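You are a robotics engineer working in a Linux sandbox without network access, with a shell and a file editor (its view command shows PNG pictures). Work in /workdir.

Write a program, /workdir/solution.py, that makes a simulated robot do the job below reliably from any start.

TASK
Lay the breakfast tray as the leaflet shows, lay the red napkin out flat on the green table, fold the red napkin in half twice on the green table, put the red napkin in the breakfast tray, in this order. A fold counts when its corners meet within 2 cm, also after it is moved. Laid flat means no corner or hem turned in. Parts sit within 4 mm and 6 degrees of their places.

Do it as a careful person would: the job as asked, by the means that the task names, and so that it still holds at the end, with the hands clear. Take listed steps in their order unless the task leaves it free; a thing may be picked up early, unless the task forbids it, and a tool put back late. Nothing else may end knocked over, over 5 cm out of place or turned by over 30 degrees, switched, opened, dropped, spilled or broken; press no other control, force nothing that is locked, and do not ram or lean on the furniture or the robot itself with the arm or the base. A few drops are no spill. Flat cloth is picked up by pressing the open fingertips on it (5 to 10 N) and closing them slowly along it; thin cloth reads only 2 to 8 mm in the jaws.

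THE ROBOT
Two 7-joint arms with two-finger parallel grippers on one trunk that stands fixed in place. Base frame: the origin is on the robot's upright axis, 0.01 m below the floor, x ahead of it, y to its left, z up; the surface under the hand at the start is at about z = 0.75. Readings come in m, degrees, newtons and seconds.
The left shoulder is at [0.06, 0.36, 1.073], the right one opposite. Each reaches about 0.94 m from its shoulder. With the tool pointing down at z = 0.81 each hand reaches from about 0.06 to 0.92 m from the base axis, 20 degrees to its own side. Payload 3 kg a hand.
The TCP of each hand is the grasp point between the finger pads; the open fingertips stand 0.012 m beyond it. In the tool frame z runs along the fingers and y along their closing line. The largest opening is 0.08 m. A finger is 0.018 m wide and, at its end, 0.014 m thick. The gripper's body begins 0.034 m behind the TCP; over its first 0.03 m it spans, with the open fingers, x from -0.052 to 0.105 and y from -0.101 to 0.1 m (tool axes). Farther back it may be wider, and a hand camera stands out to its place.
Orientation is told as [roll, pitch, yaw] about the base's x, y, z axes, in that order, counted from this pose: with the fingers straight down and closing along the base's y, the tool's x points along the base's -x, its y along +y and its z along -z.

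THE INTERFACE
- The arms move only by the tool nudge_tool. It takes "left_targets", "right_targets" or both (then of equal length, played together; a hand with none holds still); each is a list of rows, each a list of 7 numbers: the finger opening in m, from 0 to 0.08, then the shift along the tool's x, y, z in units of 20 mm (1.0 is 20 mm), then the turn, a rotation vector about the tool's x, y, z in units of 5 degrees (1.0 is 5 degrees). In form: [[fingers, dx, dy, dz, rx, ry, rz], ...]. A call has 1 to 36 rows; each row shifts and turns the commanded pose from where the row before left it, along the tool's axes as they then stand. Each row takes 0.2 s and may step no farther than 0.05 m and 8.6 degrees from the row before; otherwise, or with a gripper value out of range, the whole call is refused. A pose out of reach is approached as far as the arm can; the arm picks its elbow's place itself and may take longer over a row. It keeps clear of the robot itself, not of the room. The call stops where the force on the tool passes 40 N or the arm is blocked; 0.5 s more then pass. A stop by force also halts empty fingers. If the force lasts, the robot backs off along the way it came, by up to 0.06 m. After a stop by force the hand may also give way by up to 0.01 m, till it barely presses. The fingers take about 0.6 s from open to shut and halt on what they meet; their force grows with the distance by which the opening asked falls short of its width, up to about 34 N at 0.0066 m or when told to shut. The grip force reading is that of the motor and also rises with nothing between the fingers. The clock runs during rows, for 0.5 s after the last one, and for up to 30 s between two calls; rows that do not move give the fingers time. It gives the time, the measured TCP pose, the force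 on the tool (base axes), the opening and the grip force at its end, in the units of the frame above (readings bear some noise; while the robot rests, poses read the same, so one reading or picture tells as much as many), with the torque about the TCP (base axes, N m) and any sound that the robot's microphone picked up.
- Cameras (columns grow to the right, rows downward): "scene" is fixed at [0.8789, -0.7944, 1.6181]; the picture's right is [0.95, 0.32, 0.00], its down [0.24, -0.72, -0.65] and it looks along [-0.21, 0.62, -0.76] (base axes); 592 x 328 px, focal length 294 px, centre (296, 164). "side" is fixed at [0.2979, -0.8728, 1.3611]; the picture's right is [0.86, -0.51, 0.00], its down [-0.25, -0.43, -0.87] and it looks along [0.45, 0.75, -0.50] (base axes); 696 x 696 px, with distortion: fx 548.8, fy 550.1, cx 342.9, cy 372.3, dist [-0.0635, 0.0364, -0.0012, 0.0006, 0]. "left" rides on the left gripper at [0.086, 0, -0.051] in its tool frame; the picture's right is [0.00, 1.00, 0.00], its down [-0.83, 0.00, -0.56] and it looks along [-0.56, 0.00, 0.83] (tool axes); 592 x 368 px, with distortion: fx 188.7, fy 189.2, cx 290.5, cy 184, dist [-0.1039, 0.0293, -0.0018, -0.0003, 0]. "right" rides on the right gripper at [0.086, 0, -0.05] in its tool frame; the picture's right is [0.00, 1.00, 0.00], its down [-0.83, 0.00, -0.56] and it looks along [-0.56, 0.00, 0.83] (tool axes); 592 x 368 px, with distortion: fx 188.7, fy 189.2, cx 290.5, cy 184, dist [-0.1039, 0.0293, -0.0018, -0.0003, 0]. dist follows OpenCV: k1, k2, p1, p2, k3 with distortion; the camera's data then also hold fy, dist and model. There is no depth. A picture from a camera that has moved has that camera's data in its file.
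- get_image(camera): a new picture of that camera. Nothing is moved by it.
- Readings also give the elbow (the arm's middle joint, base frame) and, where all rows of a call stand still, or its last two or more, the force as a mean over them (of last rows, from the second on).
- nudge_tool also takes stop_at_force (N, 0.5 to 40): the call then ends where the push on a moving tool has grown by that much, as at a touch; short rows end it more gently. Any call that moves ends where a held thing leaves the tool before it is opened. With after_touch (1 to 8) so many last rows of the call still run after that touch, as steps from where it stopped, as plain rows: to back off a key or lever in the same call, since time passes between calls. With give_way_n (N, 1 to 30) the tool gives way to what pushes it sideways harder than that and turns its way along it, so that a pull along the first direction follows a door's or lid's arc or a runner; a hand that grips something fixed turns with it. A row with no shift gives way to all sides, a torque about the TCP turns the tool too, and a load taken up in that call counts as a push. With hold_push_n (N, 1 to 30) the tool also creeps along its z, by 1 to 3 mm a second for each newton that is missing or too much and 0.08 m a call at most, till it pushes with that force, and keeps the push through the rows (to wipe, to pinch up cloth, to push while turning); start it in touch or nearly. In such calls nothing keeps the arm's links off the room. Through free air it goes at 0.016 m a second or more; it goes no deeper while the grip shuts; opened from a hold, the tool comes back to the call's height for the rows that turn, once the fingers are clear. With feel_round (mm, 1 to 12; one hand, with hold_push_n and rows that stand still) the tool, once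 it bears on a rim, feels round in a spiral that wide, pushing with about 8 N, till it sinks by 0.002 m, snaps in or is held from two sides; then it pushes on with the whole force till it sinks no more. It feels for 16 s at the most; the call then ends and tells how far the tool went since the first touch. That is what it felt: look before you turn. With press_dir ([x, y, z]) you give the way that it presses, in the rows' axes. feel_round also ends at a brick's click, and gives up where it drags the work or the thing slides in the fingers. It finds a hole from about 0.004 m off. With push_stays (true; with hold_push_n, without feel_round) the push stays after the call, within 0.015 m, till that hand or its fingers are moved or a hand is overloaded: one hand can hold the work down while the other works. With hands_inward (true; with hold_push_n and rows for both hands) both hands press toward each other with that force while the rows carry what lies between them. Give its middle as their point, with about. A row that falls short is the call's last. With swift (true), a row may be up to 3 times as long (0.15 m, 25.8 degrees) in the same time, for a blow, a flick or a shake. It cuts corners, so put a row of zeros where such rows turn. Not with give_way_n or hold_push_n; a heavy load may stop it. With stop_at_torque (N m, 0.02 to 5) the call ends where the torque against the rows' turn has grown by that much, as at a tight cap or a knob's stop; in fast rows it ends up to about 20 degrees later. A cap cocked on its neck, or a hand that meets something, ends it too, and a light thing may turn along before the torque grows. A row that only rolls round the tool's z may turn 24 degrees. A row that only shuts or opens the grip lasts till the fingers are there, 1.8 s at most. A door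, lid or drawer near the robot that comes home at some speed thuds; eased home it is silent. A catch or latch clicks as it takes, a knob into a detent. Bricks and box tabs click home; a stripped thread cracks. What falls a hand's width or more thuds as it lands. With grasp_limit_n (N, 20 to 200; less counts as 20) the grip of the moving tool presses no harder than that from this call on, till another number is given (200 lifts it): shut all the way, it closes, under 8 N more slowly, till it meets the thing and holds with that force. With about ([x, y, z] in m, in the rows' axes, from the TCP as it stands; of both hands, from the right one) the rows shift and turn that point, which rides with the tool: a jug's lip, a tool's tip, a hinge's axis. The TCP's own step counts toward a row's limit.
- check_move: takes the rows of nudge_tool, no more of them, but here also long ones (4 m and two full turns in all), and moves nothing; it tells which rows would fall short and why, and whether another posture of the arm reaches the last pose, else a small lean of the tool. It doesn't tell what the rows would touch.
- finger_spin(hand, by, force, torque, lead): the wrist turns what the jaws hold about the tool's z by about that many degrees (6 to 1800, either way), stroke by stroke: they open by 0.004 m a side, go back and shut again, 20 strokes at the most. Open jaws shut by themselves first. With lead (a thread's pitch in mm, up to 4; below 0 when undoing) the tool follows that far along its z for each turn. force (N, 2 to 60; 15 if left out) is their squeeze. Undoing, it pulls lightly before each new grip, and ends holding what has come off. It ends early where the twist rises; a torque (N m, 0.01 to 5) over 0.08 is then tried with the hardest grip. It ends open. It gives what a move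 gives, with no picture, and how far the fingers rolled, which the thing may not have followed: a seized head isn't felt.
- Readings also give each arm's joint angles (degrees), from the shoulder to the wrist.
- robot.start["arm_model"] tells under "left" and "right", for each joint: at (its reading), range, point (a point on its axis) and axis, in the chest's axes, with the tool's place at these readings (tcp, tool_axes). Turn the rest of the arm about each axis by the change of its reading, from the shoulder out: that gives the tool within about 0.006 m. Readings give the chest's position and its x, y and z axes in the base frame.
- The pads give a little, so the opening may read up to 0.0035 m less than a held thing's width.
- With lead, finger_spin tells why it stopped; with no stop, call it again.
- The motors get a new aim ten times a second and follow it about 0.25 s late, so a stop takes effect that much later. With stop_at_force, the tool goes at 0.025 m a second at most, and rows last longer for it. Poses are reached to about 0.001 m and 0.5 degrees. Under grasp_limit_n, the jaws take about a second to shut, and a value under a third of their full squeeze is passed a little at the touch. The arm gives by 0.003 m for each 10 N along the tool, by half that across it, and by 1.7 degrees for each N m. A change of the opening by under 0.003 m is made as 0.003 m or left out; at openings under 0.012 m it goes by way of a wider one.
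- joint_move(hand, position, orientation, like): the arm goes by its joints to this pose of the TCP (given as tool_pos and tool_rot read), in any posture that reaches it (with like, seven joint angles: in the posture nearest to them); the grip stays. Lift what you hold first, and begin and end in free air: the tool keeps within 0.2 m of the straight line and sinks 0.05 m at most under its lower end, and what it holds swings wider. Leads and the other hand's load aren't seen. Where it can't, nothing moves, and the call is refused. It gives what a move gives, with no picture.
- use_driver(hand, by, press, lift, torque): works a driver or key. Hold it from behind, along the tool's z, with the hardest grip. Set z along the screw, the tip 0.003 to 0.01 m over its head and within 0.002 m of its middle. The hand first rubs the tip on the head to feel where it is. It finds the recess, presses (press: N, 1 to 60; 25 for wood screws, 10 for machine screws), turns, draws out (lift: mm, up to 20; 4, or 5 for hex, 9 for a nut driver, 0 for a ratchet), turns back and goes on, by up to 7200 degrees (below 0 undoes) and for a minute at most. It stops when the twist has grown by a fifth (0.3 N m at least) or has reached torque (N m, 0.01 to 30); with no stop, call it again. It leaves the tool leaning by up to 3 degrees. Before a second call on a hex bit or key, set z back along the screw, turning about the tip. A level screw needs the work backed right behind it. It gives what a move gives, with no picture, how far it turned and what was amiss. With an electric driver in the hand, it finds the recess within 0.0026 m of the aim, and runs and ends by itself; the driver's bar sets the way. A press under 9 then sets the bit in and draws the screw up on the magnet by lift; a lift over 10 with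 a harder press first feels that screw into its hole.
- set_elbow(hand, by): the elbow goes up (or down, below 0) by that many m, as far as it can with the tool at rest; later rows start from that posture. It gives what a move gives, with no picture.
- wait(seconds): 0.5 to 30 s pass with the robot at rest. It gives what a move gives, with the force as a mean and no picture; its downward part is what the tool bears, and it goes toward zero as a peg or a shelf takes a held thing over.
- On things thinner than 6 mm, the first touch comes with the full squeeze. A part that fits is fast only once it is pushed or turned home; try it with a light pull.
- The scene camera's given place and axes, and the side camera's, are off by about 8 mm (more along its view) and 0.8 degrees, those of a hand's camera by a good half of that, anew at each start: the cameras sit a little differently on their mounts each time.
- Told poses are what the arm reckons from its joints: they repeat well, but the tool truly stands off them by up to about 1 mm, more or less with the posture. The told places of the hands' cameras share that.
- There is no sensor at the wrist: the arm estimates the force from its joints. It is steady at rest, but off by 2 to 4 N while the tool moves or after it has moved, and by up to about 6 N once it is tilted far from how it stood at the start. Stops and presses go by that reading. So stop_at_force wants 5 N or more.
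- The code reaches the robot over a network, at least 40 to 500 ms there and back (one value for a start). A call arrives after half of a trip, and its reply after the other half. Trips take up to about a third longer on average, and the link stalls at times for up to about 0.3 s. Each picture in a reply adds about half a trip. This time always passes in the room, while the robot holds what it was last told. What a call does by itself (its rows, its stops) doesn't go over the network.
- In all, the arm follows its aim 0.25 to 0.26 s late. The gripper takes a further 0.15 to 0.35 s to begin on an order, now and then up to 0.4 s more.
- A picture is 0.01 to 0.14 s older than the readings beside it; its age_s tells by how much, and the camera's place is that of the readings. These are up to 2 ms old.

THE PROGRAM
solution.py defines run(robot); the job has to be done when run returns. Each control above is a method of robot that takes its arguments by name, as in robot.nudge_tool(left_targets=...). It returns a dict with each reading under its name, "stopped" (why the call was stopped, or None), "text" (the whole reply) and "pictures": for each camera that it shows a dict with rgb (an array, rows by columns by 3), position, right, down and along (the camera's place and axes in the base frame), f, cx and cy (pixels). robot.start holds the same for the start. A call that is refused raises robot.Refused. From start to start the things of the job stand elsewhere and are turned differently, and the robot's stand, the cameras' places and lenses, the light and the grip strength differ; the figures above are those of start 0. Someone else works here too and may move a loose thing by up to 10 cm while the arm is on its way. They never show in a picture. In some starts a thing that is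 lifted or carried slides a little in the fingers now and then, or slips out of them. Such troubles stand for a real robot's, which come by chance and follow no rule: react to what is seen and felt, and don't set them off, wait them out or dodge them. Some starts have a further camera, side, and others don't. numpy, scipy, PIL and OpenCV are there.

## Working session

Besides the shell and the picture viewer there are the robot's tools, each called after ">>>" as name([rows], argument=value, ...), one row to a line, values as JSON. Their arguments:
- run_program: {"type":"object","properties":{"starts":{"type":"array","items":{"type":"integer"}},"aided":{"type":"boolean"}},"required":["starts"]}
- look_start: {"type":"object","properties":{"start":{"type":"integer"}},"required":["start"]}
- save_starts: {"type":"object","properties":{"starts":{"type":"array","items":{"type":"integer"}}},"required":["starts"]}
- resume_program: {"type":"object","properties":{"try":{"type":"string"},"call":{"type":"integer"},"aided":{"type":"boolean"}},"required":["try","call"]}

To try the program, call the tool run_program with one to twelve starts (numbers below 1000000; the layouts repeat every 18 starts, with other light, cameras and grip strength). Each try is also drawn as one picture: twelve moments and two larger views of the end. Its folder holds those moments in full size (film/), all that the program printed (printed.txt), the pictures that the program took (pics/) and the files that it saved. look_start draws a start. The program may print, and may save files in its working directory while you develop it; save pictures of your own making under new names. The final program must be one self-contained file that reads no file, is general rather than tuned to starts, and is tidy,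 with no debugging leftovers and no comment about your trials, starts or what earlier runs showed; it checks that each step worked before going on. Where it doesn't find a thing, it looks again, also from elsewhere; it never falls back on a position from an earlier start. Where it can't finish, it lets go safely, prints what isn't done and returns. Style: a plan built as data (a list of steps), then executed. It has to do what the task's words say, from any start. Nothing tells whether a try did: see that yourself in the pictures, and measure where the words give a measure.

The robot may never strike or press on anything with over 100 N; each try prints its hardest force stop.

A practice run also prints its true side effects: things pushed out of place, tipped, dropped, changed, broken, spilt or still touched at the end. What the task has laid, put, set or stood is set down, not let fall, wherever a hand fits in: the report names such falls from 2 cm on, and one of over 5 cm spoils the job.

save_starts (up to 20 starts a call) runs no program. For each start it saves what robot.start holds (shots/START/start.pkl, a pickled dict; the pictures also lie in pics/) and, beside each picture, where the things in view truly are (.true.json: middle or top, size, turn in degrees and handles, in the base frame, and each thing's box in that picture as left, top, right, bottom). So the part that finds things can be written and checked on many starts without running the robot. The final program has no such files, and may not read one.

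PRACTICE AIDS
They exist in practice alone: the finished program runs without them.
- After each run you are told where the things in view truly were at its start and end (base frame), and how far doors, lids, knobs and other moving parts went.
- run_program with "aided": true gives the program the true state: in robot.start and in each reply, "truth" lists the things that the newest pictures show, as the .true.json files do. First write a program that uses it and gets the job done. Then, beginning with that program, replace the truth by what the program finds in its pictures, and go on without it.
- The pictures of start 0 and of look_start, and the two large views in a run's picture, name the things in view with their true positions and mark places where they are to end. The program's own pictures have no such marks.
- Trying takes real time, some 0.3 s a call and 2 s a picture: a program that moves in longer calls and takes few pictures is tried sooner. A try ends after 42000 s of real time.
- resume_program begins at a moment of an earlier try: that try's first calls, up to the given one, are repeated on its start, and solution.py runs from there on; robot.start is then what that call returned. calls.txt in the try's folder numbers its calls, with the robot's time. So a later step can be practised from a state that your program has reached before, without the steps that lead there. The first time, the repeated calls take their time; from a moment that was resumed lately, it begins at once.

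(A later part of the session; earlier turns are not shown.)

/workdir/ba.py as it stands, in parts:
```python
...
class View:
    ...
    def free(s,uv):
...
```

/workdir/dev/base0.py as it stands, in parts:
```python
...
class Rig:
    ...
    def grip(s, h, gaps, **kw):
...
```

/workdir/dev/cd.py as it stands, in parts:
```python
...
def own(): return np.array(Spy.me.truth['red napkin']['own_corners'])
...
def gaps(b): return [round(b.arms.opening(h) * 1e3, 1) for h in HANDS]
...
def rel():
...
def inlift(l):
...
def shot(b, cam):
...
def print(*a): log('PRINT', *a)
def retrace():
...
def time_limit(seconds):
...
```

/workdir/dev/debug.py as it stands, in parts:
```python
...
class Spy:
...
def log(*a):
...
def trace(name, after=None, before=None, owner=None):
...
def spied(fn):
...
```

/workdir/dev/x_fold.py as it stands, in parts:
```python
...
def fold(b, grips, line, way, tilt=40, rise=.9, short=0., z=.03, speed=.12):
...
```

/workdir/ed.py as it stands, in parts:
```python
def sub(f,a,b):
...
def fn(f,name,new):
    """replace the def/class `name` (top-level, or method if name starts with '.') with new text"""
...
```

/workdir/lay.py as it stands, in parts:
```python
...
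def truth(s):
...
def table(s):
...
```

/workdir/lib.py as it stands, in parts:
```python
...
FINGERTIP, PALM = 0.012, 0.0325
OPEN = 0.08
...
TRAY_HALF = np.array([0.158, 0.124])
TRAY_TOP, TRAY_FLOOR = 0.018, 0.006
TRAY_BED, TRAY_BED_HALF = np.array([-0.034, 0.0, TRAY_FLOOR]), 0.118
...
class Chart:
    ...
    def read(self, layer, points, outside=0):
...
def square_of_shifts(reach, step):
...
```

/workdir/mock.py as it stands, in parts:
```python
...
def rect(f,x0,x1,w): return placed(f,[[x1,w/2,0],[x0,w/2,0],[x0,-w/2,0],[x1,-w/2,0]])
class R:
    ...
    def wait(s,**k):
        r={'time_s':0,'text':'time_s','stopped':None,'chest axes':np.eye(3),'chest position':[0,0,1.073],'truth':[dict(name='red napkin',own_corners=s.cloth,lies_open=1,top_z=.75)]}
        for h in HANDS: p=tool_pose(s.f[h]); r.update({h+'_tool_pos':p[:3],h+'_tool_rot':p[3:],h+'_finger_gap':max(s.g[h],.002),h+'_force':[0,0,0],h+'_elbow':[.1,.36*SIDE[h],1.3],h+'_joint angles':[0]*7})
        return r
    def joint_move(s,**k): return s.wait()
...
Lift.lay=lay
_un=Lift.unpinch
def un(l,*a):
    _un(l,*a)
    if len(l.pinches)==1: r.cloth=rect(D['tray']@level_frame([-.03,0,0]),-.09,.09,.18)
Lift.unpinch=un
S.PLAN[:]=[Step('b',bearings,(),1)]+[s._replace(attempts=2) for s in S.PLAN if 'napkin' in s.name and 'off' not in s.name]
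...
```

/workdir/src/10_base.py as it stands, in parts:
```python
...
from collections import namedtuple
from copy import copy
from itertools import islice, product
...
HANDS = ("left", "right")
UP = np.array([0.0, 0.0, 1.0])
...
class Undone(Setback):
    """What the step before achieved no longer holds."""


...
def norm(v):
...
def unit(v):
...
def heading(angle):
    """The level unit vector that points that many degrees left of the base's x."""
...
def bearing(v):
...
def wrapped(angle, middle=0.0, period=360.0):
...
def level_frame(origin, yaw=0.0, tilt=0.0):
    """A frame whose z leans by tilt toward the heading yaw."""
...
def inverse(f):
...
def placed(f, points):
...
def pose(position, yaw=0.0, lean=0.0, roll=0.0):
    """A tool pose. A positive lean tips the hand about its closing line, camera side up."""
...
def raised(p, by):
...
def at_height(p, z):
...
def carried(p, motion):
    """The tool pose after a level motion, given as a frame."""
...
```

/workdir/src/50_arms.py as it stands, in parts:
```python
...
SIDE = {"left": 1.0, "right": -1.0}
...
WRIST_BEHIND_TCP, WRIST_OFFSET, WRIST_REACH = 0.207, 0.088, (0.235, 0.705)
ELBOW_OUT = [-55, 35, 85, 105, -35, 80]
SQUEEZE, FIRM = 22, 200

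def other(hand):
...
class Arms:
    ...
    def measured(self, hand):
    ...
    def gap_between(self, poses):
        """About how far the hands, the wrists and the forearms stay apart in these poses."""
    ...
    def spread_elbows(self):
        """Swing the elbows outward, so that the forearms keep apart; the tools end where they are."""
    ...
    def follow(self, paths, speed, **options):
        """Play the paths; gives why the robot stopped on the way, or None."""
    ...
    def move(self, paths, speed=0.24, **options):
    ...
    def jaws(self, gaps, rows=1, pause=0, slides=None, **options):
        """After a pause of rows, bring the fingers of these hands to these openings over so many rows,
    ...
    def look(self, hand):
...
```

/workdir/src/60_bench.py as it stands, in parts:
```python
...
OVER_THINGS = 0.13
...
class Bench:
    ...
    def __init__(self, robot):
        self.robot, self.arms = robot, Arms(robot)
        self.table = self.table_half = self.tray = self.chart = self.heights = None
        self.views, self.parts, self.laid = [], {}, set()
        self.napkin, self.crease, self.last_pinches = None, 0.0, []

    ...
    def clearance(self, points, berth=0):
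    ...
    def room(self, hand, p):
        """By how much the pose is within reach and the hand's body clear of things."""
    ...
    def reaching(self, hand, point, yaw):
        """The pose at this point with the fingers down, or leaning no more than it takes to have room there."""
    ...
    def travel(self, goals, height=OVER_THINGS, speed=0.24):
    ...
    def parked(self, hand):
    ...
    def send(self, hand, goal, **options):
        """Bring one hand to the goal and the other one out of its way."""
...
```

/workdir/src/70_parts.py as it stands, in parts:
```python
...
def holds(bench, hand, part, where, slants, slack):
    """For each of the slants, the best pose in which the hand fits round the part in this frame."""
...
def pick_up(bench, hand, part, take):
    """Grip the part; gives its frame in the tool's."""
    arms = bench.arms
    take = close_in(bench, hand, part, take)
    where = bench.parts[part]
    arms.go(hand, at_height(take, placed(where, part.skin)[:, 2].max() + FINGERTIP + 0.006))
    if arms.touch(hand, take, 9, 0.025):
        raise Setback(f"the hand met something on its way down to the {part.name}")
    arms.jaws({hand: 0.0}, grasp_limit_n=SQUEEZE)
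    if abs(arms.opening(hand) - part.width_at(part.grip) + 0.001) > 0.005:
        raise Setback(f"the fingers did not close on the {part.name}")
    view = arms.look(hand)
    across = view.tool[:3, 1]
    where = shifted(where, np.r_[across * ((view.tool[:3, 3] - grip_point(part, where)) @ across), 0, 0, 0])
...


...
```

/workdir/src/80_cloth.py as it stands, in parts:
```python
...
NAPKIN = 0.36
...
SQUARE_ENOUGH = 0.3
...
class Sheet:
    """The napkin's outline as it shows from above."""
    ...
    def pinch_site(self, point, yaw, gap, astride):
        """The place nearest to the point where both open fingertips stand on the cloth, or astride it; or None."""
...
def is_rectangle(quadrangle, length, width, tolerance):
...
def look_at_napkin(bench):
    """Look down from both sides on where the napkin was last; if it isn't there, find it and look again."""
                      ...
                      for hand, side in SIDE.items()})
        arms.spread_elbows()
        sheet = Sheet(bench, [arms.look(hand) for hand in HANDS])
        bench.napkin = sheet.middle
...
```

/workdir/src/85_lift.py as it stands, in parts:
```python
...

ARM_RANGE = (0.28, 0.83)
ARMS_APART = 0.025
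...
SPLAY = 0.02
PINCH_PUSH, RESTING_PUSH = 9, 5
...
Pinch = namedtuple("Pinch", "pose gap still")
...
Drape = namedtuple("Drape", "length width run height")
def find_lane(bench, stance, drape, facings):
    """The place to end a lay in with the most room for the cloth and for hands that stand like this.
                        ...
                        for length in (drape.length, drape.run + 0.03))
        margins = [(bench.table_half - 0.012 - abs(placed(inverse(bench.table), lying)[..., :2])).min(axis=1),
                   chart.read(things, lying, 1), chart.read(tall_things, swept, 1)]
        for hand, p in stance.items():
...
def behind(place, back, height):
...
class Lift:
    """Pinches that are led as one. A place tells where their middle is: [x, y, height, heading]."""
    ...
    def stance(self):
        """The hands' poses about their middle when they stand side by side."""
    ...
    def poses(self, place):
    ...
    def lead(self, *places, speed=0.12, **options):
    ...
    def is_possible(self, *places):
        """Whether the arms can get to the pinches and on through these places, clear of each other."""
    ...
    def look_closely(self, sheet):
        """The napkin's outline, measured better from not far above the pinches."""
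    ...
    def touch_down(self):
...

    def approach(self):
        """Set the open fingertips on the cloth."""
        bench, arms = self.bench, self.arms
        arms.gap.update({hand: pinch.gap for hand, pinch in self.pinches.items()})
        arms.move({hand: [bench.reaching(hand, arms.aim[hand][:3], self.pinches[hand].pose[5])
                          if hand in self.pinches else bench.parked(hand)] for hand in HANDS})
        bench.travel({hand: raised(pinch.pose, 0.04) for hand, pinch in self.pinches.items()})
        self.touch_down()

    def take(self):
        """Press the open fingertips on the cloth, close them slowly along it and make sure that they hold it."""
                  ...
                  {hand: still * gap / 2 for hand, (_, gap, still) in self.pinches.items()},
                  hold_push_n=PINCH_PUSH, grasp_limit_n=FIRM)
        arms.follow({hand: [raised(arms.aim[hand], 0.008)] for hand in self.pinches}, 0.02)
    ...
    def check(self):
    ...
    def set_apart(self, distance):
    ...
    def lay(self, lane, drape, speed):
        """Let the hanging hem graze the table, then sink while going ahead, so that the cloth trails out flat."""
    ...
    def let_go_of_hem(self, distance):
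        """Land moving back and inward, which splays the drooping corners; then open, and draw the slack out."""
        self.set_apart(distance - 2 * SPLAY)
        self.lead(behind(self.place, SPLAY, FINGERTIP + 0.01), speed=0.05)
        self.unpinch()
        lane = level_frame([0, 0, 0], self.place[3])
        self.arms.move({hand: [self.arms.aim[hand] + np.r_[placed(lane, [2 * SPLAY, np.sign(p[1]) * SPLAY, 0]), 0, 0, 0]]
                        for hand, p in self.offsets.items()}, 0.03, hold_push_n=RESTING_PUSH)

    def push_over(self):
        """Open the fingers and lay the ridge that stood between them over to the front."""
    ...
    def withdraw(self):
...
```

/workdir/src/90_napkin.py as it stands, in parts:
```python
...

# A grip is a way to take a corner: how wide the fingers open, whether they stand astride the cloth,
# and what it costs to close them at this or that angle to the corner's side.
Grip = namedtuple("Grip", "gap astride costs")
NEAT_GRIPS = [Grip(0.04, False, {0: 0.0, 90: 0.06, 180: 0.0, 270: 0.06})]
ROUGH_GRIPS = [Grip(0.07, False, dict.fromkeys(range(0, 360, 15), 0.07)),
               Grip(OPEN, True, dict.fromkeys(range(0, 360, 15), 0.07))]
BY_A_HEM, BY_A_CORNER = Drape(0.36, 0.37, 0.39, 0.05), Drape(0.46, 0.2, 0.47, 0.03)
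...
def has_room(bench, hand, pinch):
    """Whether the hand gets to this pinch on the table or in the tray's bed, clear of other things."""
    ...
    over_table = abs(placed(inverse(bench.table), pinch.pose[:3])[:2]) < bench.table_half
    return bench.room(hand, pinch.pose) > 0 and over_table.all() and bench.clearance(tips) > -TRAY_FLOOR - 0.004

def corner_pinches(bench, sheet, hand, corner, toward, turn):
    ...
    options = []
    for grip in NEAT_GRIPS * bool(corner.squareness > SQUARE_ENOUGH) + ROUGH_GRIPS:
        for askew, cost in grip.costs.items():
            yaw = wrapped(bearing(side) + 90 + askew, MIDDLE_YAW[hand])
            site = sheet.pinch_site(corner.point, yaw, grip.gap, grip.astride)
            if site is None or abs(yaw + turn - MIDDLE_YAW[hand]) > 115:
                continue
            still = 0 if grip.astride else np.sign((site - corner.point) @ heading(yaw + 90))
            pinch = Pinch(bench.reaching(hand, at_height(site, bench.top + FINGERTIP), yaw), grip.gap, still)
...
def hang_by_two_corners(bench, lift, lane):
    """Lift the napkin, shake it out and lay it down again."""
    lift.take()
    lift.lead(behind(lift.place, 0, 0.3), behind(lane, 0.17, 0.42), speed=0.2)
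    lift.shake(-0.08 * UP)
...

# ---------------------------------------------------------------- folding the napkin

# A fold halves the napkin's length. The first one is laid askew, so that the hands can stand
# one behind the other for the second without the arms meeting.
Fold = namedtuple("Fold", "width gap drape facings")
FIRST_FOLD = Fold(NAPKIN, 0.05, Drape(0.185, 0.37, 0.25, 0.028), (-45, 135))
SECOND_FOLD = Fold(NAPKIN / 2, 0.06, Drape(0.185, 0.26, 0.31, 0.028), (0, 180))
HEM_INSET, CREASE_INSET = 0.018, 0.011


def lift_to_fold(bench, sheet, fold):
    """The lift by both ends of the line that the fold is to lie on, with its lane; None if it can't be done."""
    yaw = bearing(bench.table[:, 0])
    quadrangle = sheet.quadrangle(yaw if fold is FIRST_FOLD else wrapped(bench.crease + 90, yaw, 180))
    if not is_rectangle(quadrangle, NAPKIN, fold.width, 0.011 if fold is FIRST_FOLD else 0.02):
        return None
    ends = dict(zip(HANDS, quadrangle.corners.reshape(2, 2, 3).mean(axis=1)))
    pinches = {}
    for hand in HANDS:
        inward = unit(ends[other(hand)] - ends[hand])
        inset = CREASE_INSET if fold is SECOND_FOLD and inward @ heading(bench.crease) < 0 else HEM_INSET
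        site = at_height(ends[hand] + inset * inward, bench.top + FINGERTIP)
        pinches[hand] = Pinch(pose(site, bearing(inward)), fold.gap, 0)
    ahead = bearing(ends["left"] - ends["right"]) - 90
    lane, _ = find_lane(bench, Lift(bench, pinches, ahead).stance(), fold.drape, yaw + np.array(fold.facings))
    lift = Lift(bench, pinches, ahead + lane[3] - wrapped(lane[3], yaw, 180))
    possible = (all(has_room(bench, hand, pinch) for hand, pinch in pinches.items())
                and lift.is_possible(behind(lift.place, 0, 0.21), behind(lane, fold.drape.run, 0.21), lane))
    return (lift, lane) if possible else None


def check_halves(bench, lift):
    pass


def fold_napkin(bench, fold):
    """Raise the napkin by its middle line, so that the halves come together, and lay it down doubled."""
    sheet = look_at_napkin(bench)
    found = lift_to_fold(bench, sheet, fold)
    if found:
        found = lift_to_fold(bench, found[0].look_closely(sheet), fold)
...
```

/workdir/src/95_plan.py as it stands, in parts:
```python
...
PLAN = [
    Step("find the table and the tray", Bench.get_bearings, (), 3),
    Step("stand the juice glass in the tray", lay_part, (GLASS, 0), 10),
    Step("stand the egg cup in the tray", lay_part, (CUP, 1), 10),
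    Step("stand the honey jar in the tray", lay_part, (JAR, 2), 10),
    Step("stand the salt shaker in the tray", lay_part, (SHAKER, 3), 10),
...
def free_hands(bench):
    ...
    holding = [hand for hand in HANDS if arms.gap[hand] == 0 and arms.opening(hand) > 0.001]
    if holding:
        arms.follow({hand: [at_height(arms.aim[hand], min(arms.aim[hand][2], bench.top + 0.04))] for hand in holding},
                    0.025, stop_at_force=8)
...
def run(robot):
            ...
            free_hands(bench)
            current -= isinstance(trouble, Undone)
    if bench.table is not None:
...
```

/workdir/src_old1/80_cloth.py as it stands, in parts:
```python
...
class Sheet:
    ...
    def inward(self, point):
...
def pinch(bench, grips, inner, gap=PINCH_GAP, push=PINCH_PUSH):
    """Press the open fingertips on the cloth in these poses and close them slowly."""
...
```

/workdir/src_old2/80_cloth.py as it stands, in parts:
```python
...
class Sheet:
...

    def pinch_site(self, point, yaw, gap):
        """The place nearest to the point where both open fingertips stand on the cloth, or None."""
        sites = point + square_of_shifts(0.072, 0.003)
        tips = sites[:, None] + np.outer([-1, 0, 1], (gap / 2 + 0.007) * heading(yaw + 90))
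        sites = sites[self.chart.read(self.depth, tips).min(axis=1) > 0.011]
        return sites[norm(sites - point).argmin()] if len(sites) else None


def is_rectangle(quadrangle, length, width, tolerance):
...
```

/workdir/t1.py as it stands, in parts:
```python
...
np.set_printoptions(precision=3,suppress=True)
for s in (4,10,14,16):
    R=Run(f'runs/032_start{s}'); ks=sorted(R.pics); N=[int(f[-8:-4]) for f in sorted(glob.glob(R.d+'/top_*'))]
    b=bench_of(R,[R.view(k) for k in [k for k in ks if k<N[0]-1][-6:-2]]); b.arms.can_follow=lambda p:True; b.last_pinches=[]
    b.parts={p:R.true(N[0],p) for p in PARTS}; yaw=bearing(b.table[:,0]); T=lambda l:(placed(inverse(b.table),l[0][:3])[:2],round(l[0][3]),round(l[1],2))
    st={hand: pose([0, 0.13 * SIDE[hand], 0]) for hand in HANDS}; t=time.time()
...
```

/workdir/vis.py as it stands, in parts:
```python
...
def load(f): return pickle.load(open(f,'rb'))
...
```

View /workdir/pics/a.png

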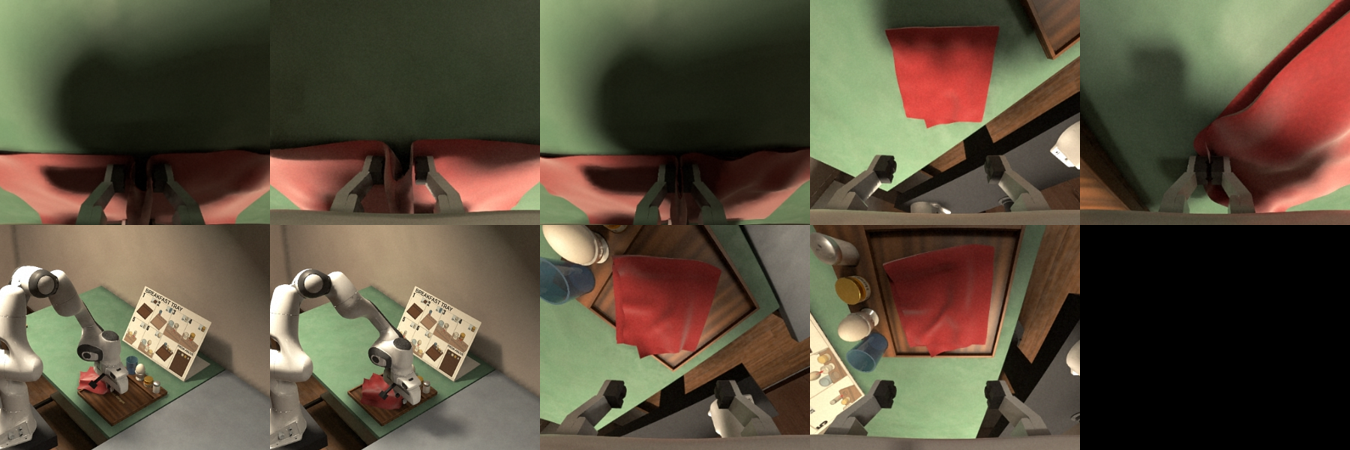

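```bash
cd /workdir
cat > t6.py <<'E'
import pickle,sys,numpy as np
D=pickle.load(open(f'runs/{sys.argv[1]}/data.pkl','rb'))
src=D['joints'] if 'joints' in D else [(n,p['read']) for n,p in D['pics'].items() if p['cam']=='left']
for n,r in src:
    if not int(sys.argv[2])<=n<=int(sys.argv[3]): continue
    o=[]
    for h,s in (('left',1),('right',-1)):
        sh=np.array([.06,.36*s,1.073]); d=np.array(r[h+'_tool_pos'])-sh; u=np.array([-d[1],d[0],0])/np.hypot(*d[:2])
        o.append(f"r{np.hypot(*d[:2])*100:.0f} y{r[h+'_tool_rot'][2]:.0f} sw{s*(np.array(r[h+'_elbow'])-sh)@u*100:.0f} "+' '.join(f'{a:.0f}' for a in r[h+'_joint angles']))
    print(n,' | '.join(o))
E
python3 t6.py 034_start1 185 460; grep -c joint_move runs/034_start1/calls.txt; python3 - <<'E'
import pickle,glob
S=pickle.load(open(glob.glob('/workdir/shots/*/start.pkl')[0],'rb'))
m=S['arm_model']['right']; print(type(m), list(m)[:5] if isinstance(m,dict) else '')
for h in ('left','right'):
    m=S['arm_model'][h]; print(h, str(m)[:1100])
E
```

```text
187 r57 y0 sw3 11 15 16 96 5 88 26 | r50 y0 sw1 -25 4 22 110 -2 87 -2
190 r62 y0 sw2 7 26 12 79 1 94 18 | r50 y0 sw1 -20 4 26 109 0 86 6
195 r62 y-78 sw12 -33 32 76 98 -32 76 -29 | r62 y102 sw11 -56 27 71 98 -27 74 -80
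211 r56 y-78 sw12 -65 25 93 112 -26 72 -41 | r63 y101 sw16 -47 43 84 95 -43 82 -59
234 r55 y-78 sw13 -74 26 96 114 -28 72 -46 | r66 y102 sw14 -34 43 78 87 -43 84 -57
248 r46 y-78 sw16 -91 35 120 130 -31 73 -34 | r55 y102 sw18 -63 40 100 113 -40 78 -53
270 r43 y-79 sw12 -103 31 138 137 -21 69 -31 | r47 y102 sw19 -88 40 117 128 -37 76 -56
285 r49 y-79 sw12 -85 27 119 126 -24 69 -33 | r53 y101 sw13 -81 27 104 118 -28 71 -66
300 r47 y-78 sw14 -84 30 120 128 -28 71 -29 | r52 y102 sw13 -84 27 108 121 -27 71 -66
315 r47 y-78 sw15 -85 32 121 129 -28 71 -29 | r51 y102 sw12 -86 26 109 121 -25 70 -68
338 r55 y-79 sw13 -72 26 95 113 -28 72 -46 | r66 y102 sw14 -36 44 78 87 -43 84 -58
363 r55 y-78 sw13 -77 26 97 115 -28 71 -48 | r66 y102 sw14 -31 44 77 85 -43 84 -56
366 r44 y-78 sw17 -97 37 124 133 -32 73 -34 | r54 y102 sw18 -62 38 100 114 -38 77 -51
388 r49 y-78 sw18 -84 38 112 124 -36 75 -35 | r59 y101 sw9 -45 20 74 105 -20 71 -66
410 r49 y-78 sw11 -101 25 122 127 -23 68 -46 | r59 y102 sw10 -45 24 78 104 -24 72 -63
433 r55 y-78 sw13 -74 26 96 114 -27 72 -47 | r66 y102 sw12 -31 38 70 87 -36 81 -60
457 r49 y-78 sw8 -108 19 128 126 -16 66 -51 | r59 y101 sw10 -48 24 79 105 -24 72 -63
14
<class 'dict'> ['at', 'range', 'point', 'axis', 'slides']
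left {'at': [10.36, 13.26, 5.36, 102.65, -1.36, 64.16, 16.2], 'range': [[-164.0, 164.0], [-99.0, 99.0], [-164.0, 164.0], [6.0, 174.0], [-164.0, 164.0], [-33.0, 179.0], [-209.0, 119.0]], 'point': [[0.06, 0.36, 0.0], [0.06, 0.36, 0.0], [0.1313, 0.347, 0.3076], [0.2086, 0.325, 0.2887], [0.5756, 0.2206, 0.1955], [0.5756, 0.2206, 0.1955], [0.6601, 0.1961, 0.0885]], 'axis': [[0.0, 0.0, -1.0], [0.1798, 0.9837, 0.0], [-0.2257, 0.0413, -0.9733], [0.2685, 0.963, -0.0215], [-0.8643, 0.2507, 0.436], [0.2785, 0.9604, -0.0002], [0.0002, 0.0001, 1.0]], 'slides': [False, False, False, False, False, False, False], 'tcp': [0.66, 0.1961, -0.0115], 'tool_axes': [[-1.0, -0.0004, 0.0002], [-0.0004, 1.0, -0.0001], [-0.0002, -0.0001, -1.0]]}
right {'at': [5.55, 1.36, 4.74, 124.48, -0.15, 54.21, 10.45], 'range': [[-164.0, 164.0], [-99.0, 99.0], [-164.0, 164.0], [6.0, 174.0], [-164.0, 164.0], [-33.0, 179.0], [-209.0, 119.0]], 'point': [[0.06, -0.36, 0.0], [0.06, -0.36, 0.0], [0.0674, -0.3593, 0.3159], [0.1486, -0.3445, 0.314], [0.5024, -0.28, 0.1561], [0.5024, -0.28, 0.1561], [0.5889, -0.2642, 0.049]], 'axis': [[0.0, 0.0, 1.0], [-0.0967, 0.9953, 0.0], [0.0235, 0.0023, 0.9997], [-0.1786, 0.9839, 0.002], [0.7975, 0.146, -0.5854], [-0.1801, 0.9836, -0.0001], [-0.0006, -0.0003, -1.0]], 'slides': [False, False, False, False, False, False, False], 'tcp': [0.5888, -0.2642, -0.051], 'tool_axes': [[-1.0, 0.0013, 0.0006], [0.0013, 1.0, -0.0003], [-0.0006, -0.0003, -1.0]]}
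```

```bash
cd /workdir && cp -r src src_old3
python3 - <<'E'
from ed import *
f='src/50_arms.py'
sub(f,'ELBOW_OUT = [-55, 35, 85, 105, -35, 80]','''# A posture is the range in which the elbow stands outward of the line to the hand, and joint angles like it.
ELBOW_UP, ELBOW_OUT = ((-0.03, 0.06), [5, 10, 5, 105, 0, 70]), ((0.08, 0.25), [-55, 35, 85, 105, -35, 80])''')
fn(f,'.spread_elbows','''    def set_elbows(self, posture):
        """Undo the drift of the elbows, so that the forearms keep apart; the tools end where they are."""
        (least, most), joints = posture
        for hand, p in self.aim.items():
            outward = SIDE[hand] * heading(bearing(p[:3] - self.shoulder[hand]) + 90)
            if not least < (self.state[hand + "_elbow"] - self.shoulder[hand]) @ outward < most:
                with suppress(self.robot.Refused):
                    self.state = self.robot.joint_move(hand=hand, position=p[:3].tolist(), orientation=p[3:].tolist(),
                                                       like=joints + [self.state[hand + "_joint angles"][6]])
                    self.aim[hand] = self.measured(hand)
''')
sub('src/10_base.py','from copy import copy','from contextlib import suppress\nfrom copy import copy')
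sub('src/60_bench.py','self.napkin, self.crease, self.last_pinches = None, 0.0, []','self.napkin, self.creases, self.last_pinches = None, np.zeros(2), []')

f='src/80_cloth.py'
fn(f,'.pinch_site','''    def pinch_site(self, point, yaw, gap):
        """The place nearest to the point where both open fingertips stand on the cloth, or None."""
        sites = point + square_of_shifts(0.09, 0.002)
        depths = [self.chart.read(self.depth, sites + side * (gap / 2 + 0.007) * heading(yaw + 90))
                  for side in (-1, 0, 1)]
        sites = sites[np.min(depths, axis=0) > 0.011]
        return sites[norm(sites - point).argmin()] if len(sites) else None
''')
sub(f,'        arms.spread_elbows()\n','')

f='src/85_lift.py'
sub(f,'ARM_RANGE = (0.28, 0.83)','ARM_RANGE = (0.3, 0.82)')
sub(f,'''        margins = [(bench.table_half - 0.012 - abs(placed(inverse(bench.table), lying)[..., :2])).min(axis=1),
                   chart.read(things, lying, 1), chart.read(tall_things, swept, 1)]''','''        margins = [(bench.table_half - 0.025 - abs(placed(inverse(bench.table), lying)[..., :2])).min(axis=1),
                   chart.read(things, lying, 1) - 0.01, chart.read(tall_things, swept, 1) + 0.02]''')
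sub(f,'''    def approach(self):
        """Set the open fingertips on the cloth."""
        bench, arms = self.bench, self.arms
        arms.gap.update({hand: pinch.gap for hand, pinch in self.pinches.items()})
        arms.move({hand: [bench.reaching(hand, arms.aim[hand][:3], self.pinches[hand].pose[5])
                          if hand in self.pinches else bench.parked(hand)] for hand in HANDS})
        bench.travel({hand: raised(pinch.pose, 0.04) for hand, pinch in self.pinches.items()})
        self.touch_down()

    def take(self):''','''    def get_ready(self, posture):
        """High above the table, turn the hands as the pinches need them and park an idle one."""
        bench, arms = self.bench, self.arms
        arms.move({hand: [bench.reaching(hand, arms.aim[hand][:3], self.pinches[hand].pose[5])
                          if hand in self.pinches else bench.parked(hand)] for hand in HANDS})
        arms.set_elbows(posture)

    def approach(self):
        """Set the open fingertips on the cloth."""
        self.arms.gap.update({hand: pinch.gap for hand, pinch in self.pinches.items()})
        self.bench.travel({hand: raised(pinch.pose, 0.04) for hand, pinch in self.pinches.items()})
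        self.touch_down()

    def take(self, push=PINCH_PUSH, squeeze=FIRM):''')
sub(f,'hold_push_n=PINCH_PUSH, grasp_limit_n=FIRM)','hold_push_n=push, grasp_limit_n=squeeze)')
sub(f,'''        self.set_apart(distance - 2 * SPLAY)
''','''        spare = self.arms.gap_between(self.poses(self.place)) - 0.015
        self.set_apart(distance - np.clip(spare, 0, 2 * SPLAY))
''')
sub(f,'''        self.arms.move({hand: [self.arms.aim[hand] + np.r_[placed(lane, [2 * SPLAY, np.sign(p[1]) * SPLAY, 0]), 0, 0, 0]]
                        for hand, p in self.offsets.items()}, 0.03, hold_push_n=RESTING_PUSH)''','''        pulls = {hand: placed(lane, [2 * SPLAY, np.sign(p[1]) * SPLAY, 0]) for hand, p in self.offsets.items()}
        self.arms.follow({hand: [self.arms.aim[hand] + np.r_[pull, 0, 0, 0]] for hand, pull in pulls.items()}, 0.03,
                         hold_push_n=RESTING_PUSH)''')

f='src/90_napkin.py'
sub(f,'''# A grip is a way to take a corner: how wide the fingers open, whether they stand astride the cloth,
# and what it costs to close them at this or that angle to the corner's side.
Grip = namedtuple("Grip", "gap astride costs")
NEAT_GRIPS = [Grip(0.04, False, {0: 0.0, 90: 0.06, 180: 0.0, 270: 0.06})]
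ROUGH_GRIPS = [Grip(0.07, False, dict.fromkeys(range(0, 360, 15), 0.07)),
               Grip(OPEN, True, dict.fromkeys(range(0, 360, 15), 0.07))]''','''# A grip is a way to take a corner: how wide the fingers open, and what it costs to close them
# at this or that angle to the corner's side.
Grip = namedtuple("Grip", "gap costs")
NEAT_GRIP = Grip(0.042, {0: 0.0, 90: 0.06, 180: 0.0, 270: 0.06})
ROUGH_GRIP = Grip(0.06, {askew: 0.05 + abs(wrapped(askew, 0, 180)) / 2000 for askew in range(0, 360, 15)})''')
sub(f,'''    return bench.room(hand, pinch.pose) > 0 and over_table.all() and bench.clearance(tips) > -TRAY_FLOOR - 0.004''','''    return (bench.room(hand, pinch.pose) > 0 and over_table.all() and bench.clearance(tips) > -TRAY_FLOOR - 0.004
            and norm(pinch.pose[:2] - bench.arms.shoulder[hand][:2]) > ARM_RANGE[0] + 0.015)''')
sub(f,'for grip in NEAT_GRIPS * bool(corner.squareness > SQUARE_ENOUGH) + ROUGH_GRIPS:','for grip in (NEAT_GRIP, ROUGH_GRIP) if corner.squareness > SQUARE_ENOUGH / 2 else (ROUGH_GRIP,):')
sub(f,'grip.gap, grip.astride)','grip.gap)')
sub(f,'still = 0 if grip.astride else np.sign','still = np.sign')
sub(f,'''    lift.take()
    lift.lead(behind(lift.place, 0, 0.3), behind(lane, 0.17''','''    lift.get_ready(ELBOW_UP)
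    lift.take()
    lift.lead(behind(lift.place, 0, 0.3), behind(lane, 0.17''')
sub(f,'''    lift.take()
    lift.lead(behind(lift.place, 0, 0.3), behind(lane, 0.25''','''    lift.get_ready(ELBOW_UP)
    lift.take()
    lift.lead(behind(lift.place, 0, 0.3), behind(lane, 0.25''')
s=open(f).read(); i=s.index('# ---------------------------------------------------------------- folding the napkin')
open(f,'w').write(s[:i]+'''# ---------------------------------------------------------------- folding the napkin

# A fold halves the napkin's length. The first one is laid askew, so that the hands can stand
# one behind the other for the second without the arms meeting.
Fold = namedtuple("Fold", "width gap push squeeze drape facings")
FIRST_FOLD = Fold(NAPKIN, 0.05, PINCH_PUSH, FIRM, Drape(0.185, 0.37, 0.25, 0.028), (-45, 135))
SECOND_FOLD = Fold(NAPKIN / 2, 0.06, PINCH_PUSH, GENTLE, Drape(0.185, 0.26, 0.31, 0.028), (0, 180))
HEM_INSET, CREASE_INSET = 0.018, 0.011


def lift_to_fold(bench, sheet, fold):
    """The lift by both ends of the line that the fold is to lie on, with its lane; None if it can't be done."""
    yaw, doubled = bearing(bench.table[:, 0]), fold.width < NAPKIN
    quadrangle = sheet.quadrangle(wrapped(bench.creases[0] + 90, yaw, 180) if doubled else yaw)
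    if not is_rectangle(quadrangle, NAPKIN, fold.width, 0.02):
        return None
    ends = dict(zip(HANDS, quadrangle.corners.reshape(2, 2, 3).mean(axis=1)))
    pinches = {}
    for hand in HANDS:
        inward = unit(ends[other(hand)] - ends[hand])
        inset = CREASE_INSET if doubled and inward @ heading(bench.creases[0]) < 0 else HEM_INSET
        inset += np.median((sheet.edge[norm(sheet.edge - ends[hand]) < 0.05] - ends[hand]) @ inward)
        site = at_height(ends[hand] + inset * inward, bench.top + FINGERTIP)
        pinches[hand] = Pinch(pose(site, bearing(inward)), fold.gap, 0)
    ahead = bearing(ends["left"] - ends["right"]) - 90
    lane, _ = find_lane(bench, Lift(bench, pinches, ahead).stance(), fold.drape, yaw + np.array(fold.facings))
    lift = Lift(bench, pinches, ahead + lane[3] - wrapped(lane[3], yaw, 180))
    possible = (all(has_room(bench, hand, pinch) for hand, pinch in pinches.items())
                and lift.is_possible(behind(lift.place, 0, 0.21), behind(lane, fold.drape.run, 0.21), lane))
    return (lift, lane) if possible else None


def check_halves(bench, lift):
    pass


def fold_napkin(bench, fold):
    """Raise the napkin by its middle line, so that the halves come together, and lay it down doubled."""
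    sheet = look_at_napkin(bench)
    found = lift_to_fold(bench, sheet, fold)
    if found:
        found[0].get_ready(ELBOW_OUT)
        found = lift_to_fold(bench, found[0].look_closely(sheet), fold)
    if not found:
        raise Undone("the napkin does not lie ready for this fold")
    lift, lane = found
    lift.take(fold.push, fold.squeeze)
    check_halves(bench, lift)
    bench.creases, bench.last_pinches = lane[3] + np.r_[0, bench.creases[0] - lift.place[3]], []
    lift.lead(behind(lift.place, 0, 0.21))
    lift.lay(lane, fold.drape, 0.08)
    lift.check()
    lift.push_over()
    if not is_rectangle(look_at_napkin(bench).quadrangle(lane[3]), NAPKIN / 2, fold.width, 0.02):
        raise Undone("the fold is askew")


# ---------------------------------------------------------------- putting the napkin in the tray

PACKET_REACH = 0.13
TIP_GAP = 0.055


def packet_frame(bench, sheet):
    """The twice folded napkin's frame: under its middle, x toward the tip in which the creases meet."""
    quadrangle = sheet.quadrangle(bench.creases[0])
    if not is_rectangle(quadrangle, NAPKIN / 2, NAPKIN / 2, 0.03):
        raise Undone("the napkin is no longer neatly folded")
    middle = at_height(quadrangle.corners.mean(axis=0), bench.top)
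    tip = max(quadrangle.corners, key=lambda corner: corner @ sum(map(heading, bench.creases)))
    return level_frame(middle, bearing(tip - middle))


def look_at_packet(bench, middle):
    """Look straight down on the folded napkin with the right hand's camera."""
    yaw = bearing(bench.tray[:, 0]) + 45
    bench.arms.gap["right"], bench.napkin = OPEN, middle
    bench.travel({"right": pose(at_height(middle, bench.top + 0.2) + 0.02 * heading(yaw), yaw)})
    return Sheet(bench, [bench.arms.look("right")])


def slide_packet(bench, packet, goal):
    """Press on the middle of the folded napkin, which holds its layers together, and slide it to the goal."""
    arms, turn = bench.arms, bearing((goal @ inverse(packet))[:, 0])
    slide = Lift(bench, {"right": Pinch(pose(packet[:3, 3] + UP * FINGERTIP, 60 - turn / 2), OPEN, 0)}, 0)
    bench.travel({"left": bench.parked("left")})
    slide.approach()
    arms.jaws({"right": OPEN}, 6, slides={"right": 0}, hold_push_n=RESTING_PUSH)
    bench.creases += turn
    arms.move({"right": [carried(arms.aim["right"], goal @ inverse(packet))]}, 0.04, hold_push_n=RESTING_PUSH)
    slide.withdraw()


def draw_over_rim(bench, sheet, entered):
    """Pinch the folded napkin's tip, where all layers hang together, and draw it low into the tray."""
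    way = bearing(entered[:, 0])
    tip = sheet.edge[(sheet.edge @ heading(way)).argmax()]
    site = at_height(tip - (TIP_GAP / 2 - 0.002) * heading(way), bench.top + FINGERTIP)
    lift = Lift(bench, {"right": Pinch(pose(site, way + 90), TIP_GAP, 1)}, way)
    lift.take(RESTING_PUSH, GENTLE)
    end = np.r_[placed(entered, [PACKET_REACH - TIP_GAP, 0, 0])[:2], TRAY_FLOOR + 0.03, way]
    lift.lead(behind(lift.place, 0, 0.04), behind(end, 0.1, 0.04), end, speed=0.05)
    lift.check()
    lift.push_over()


def put_napkin_in_tray(bench):
    """Slide the folded napkin up to the tray, draw it in tip first and turn it square, so that no layer hangs free."""
    bed = bench.tray @ level_frame([TRAY_BED[0], 0, 0], -90)
    waiting, entered = (bed @ level_frame([x, -0.01, 0]) for x in (-TRAY_HALF[1] - 0.04 - PACKET_REACH, -0.01))
    slide_packet(bench, packet_frame(bench, look_at_napkin(bench)), waiting)
    draw_over_rim(bench, look_at_packet(bench, waiting[:3, 3]), entered)
    slide_packet(bench, packet_frame(bench, look_at_packet(bench, bed[:3, 3])), bed @ level_frame([0, 0, 0], 45))
    sheet = look_at_packet(bench, bed[:3, 3])
    if abs(placed(inverse(bed), sheet.edge)[:, :2]).max() > TRAY_BED_HALF + 0.005:
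        raise Undone("the napkin does not lie within the tray")


''')
sub('src/50_arms.py','SQUEEZE, FIRM = 22, 200','GENTLE, FIRM = 21, 200')
sub('src/70_parts.py','grasp_limit_n=SQUEEZE','grasp_limit_n=GENTLE')
sub('src/10_base.py','"""What the step before achieved no longer holds."""','"""The napkin has to be laid out afresh."""')
f='src/95_plan.py'
sub(f,'''            current -= isinstance(trouble, Undone)''','''            if isinstance(trouble, Undone):
                current = [step.action for step in PLAN].index(spread_napkin)''')
sub(f,'''    if holding:
''','''    if holding and bench.napkin is not None:
        middle = np.mean([arms.aim[hand][:3] for hand in holding], axis=0)
        if middle[2] > bench.top + OVER_THINGS:
            arms.follow({hand: [arms.aim[hand] + np.r_[(bench.napkin - middle)[:2], 0, 0, 0, 0]] for hand in holding}, 0.1)
    if holding:
''')
E
cat > dev/r3.py <<'E'
import random
def inframe(f): return (placed(inverse(f), own()) * 1e3).round().astype(int).tolist()
def check_halves(b, l):
    log('F1', inlift(l), gaps(b))
    l.lead(behind(l.place, 0, .07), speed=.08); shot(b, 'left'); shot(b, 'right'); log('HALF', inlift(l), l.place.tolist())
    l.lead(behind(l.place, 0, .21)); log('HANG', inlift(l), gaps(b))
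trace('look_closely', lambda r, l, s: ('F0', inlift(l)), owner=Lift)
def kshot(b):
    k = own().mean(axis=0); c = np.array(Spy.me.truth['red napkin']['centre']); yaw = bearing(c - k)
    if abs(wrapped(yaw - 60)) > 100: yaw += 180
    b.arms.gap['right'] = OPEN; b.send('right', pose(at_height(k, b.top + .1) + .0 * heading(yaw), yaw)); shot(b, 'right'); log('KSHOT', rel())
_fold = fold_napkin
def fold_napkin(b, fold):
    if fold.width < NAPKIN:
        gap, push = random.SystemRandom().choice([(.06, 9), (.06, 5), (.08, 5), (.08, 9)]); fold = fold._replace(gap=gap, push=push)
    log('FOLD', 1 + (fold.width < NAPKIN), fold.gap, fold.push)
    try: _fold(b, fold)
    finally: log('FOLDED', rel())
    if fold.width < NAPKIN: kshot(b)
_put = put_napkin_in_tray
def put_napkin_in_tray(b):
    _put(b); kshot(b); log('CYCLE', rel()); raise Undone('again')
trace('slide_packet', lambda r, b, p, g: (inframe(g), rel()))
trace('draw_over_rim', lambda r, b, s, g: (inframe(g), rel()))
time_limit(LIMIT); retrace()
run = spied(run)
E
sed -i 's/LIMIT/1900/' dev/r3.py; python3 - <<'E'
from ed import *
sub('mock.py',"""_un=Lift.unpinch
def un(l,*a):
    _un(l,*a)
    if len(l.pinches)==1: r.cloth=rect(D['tray']@level_frame([-.03,0,0]),-.09,.09,.18)
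Lift.unpinch=un""","""_un=Lift.push_over
def un(l,*a):
    _un(l,*a)
    if len(l.pinches)==1: r.cloth=rect(D['tray']@level_frame([-.03,0,0],45),-.09,.09,.18)
Lift.push_over=un""")
sub('mock.py',"lies_open=1,","lies_open=1,centre=s.cloth.mean(0),")
E
./build.sh dev/debug.py dev/cd.py dev/r3.py && sed -i 's/for s in (4,10,14,16)/for s in (1,2,3,5,17)/; s/032_/034_/; /print(.  one/,$d; s/round(l\[1\],2)/float(round(l[1],2))/' t1.py && python3 t1.py && OMP_NUM_THREADS=1 python3 mock.py
```

```text
1 [0.352 0.494] [(array([0.155, 0.229]), 12, 0.6), (array([-0.178,  0.22 ]), 192, 0.85)] 1.1
2 [0.353 0.493] [(array([0.028, 0.068]), 10, 2.34), (array([-0.305,  0.041]), 190, 3.16)] 0.9
3 [0.353 0.493] [(array([0.154, 0.203]), 3, 0.71), (array([-0.179,  0.203]), 183, 0.81)] 1.0
5 [0.352 0.494] [(array([0.047, 0.148]), -12, 0.32), (array([-0.295,  0.148]), 168, 0.63)] 0.9
17 [0.352 0.493] [(array([0.029, 0.032]), 8, 1.43), (array([-0.313,  0.032]), 188, 2.09)] 1.0
    step.action(bench, *step.arguments)
    ~~~~~~~~~~~^^^^^^^^^^^^^^^^^^^^^^^^
  File "/workdir/solution.py", line 1996, in fold_napkin
    try: _fold(b, fold)
         ~~~~~^^^^^^^^^
  File "/workdir/solution.py", line 1708, in fold_napkin
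    lift.take(fold.push, fold.squeeze)
    ~~~~~~~~~^^^^^^^^^^^^^^^^^^^^^^^^^
[51 0s] END real 6
  File "/workdir/solution.py", line 1708, in fold_napkin
    lift.take(fold.push, fold.squeeze)
    ~~~~~~~~~^^^^^^^^^^^^^^^^^^^^^^^^^
TypeError: _take2() takes 1 positional argument but 3 were given
```

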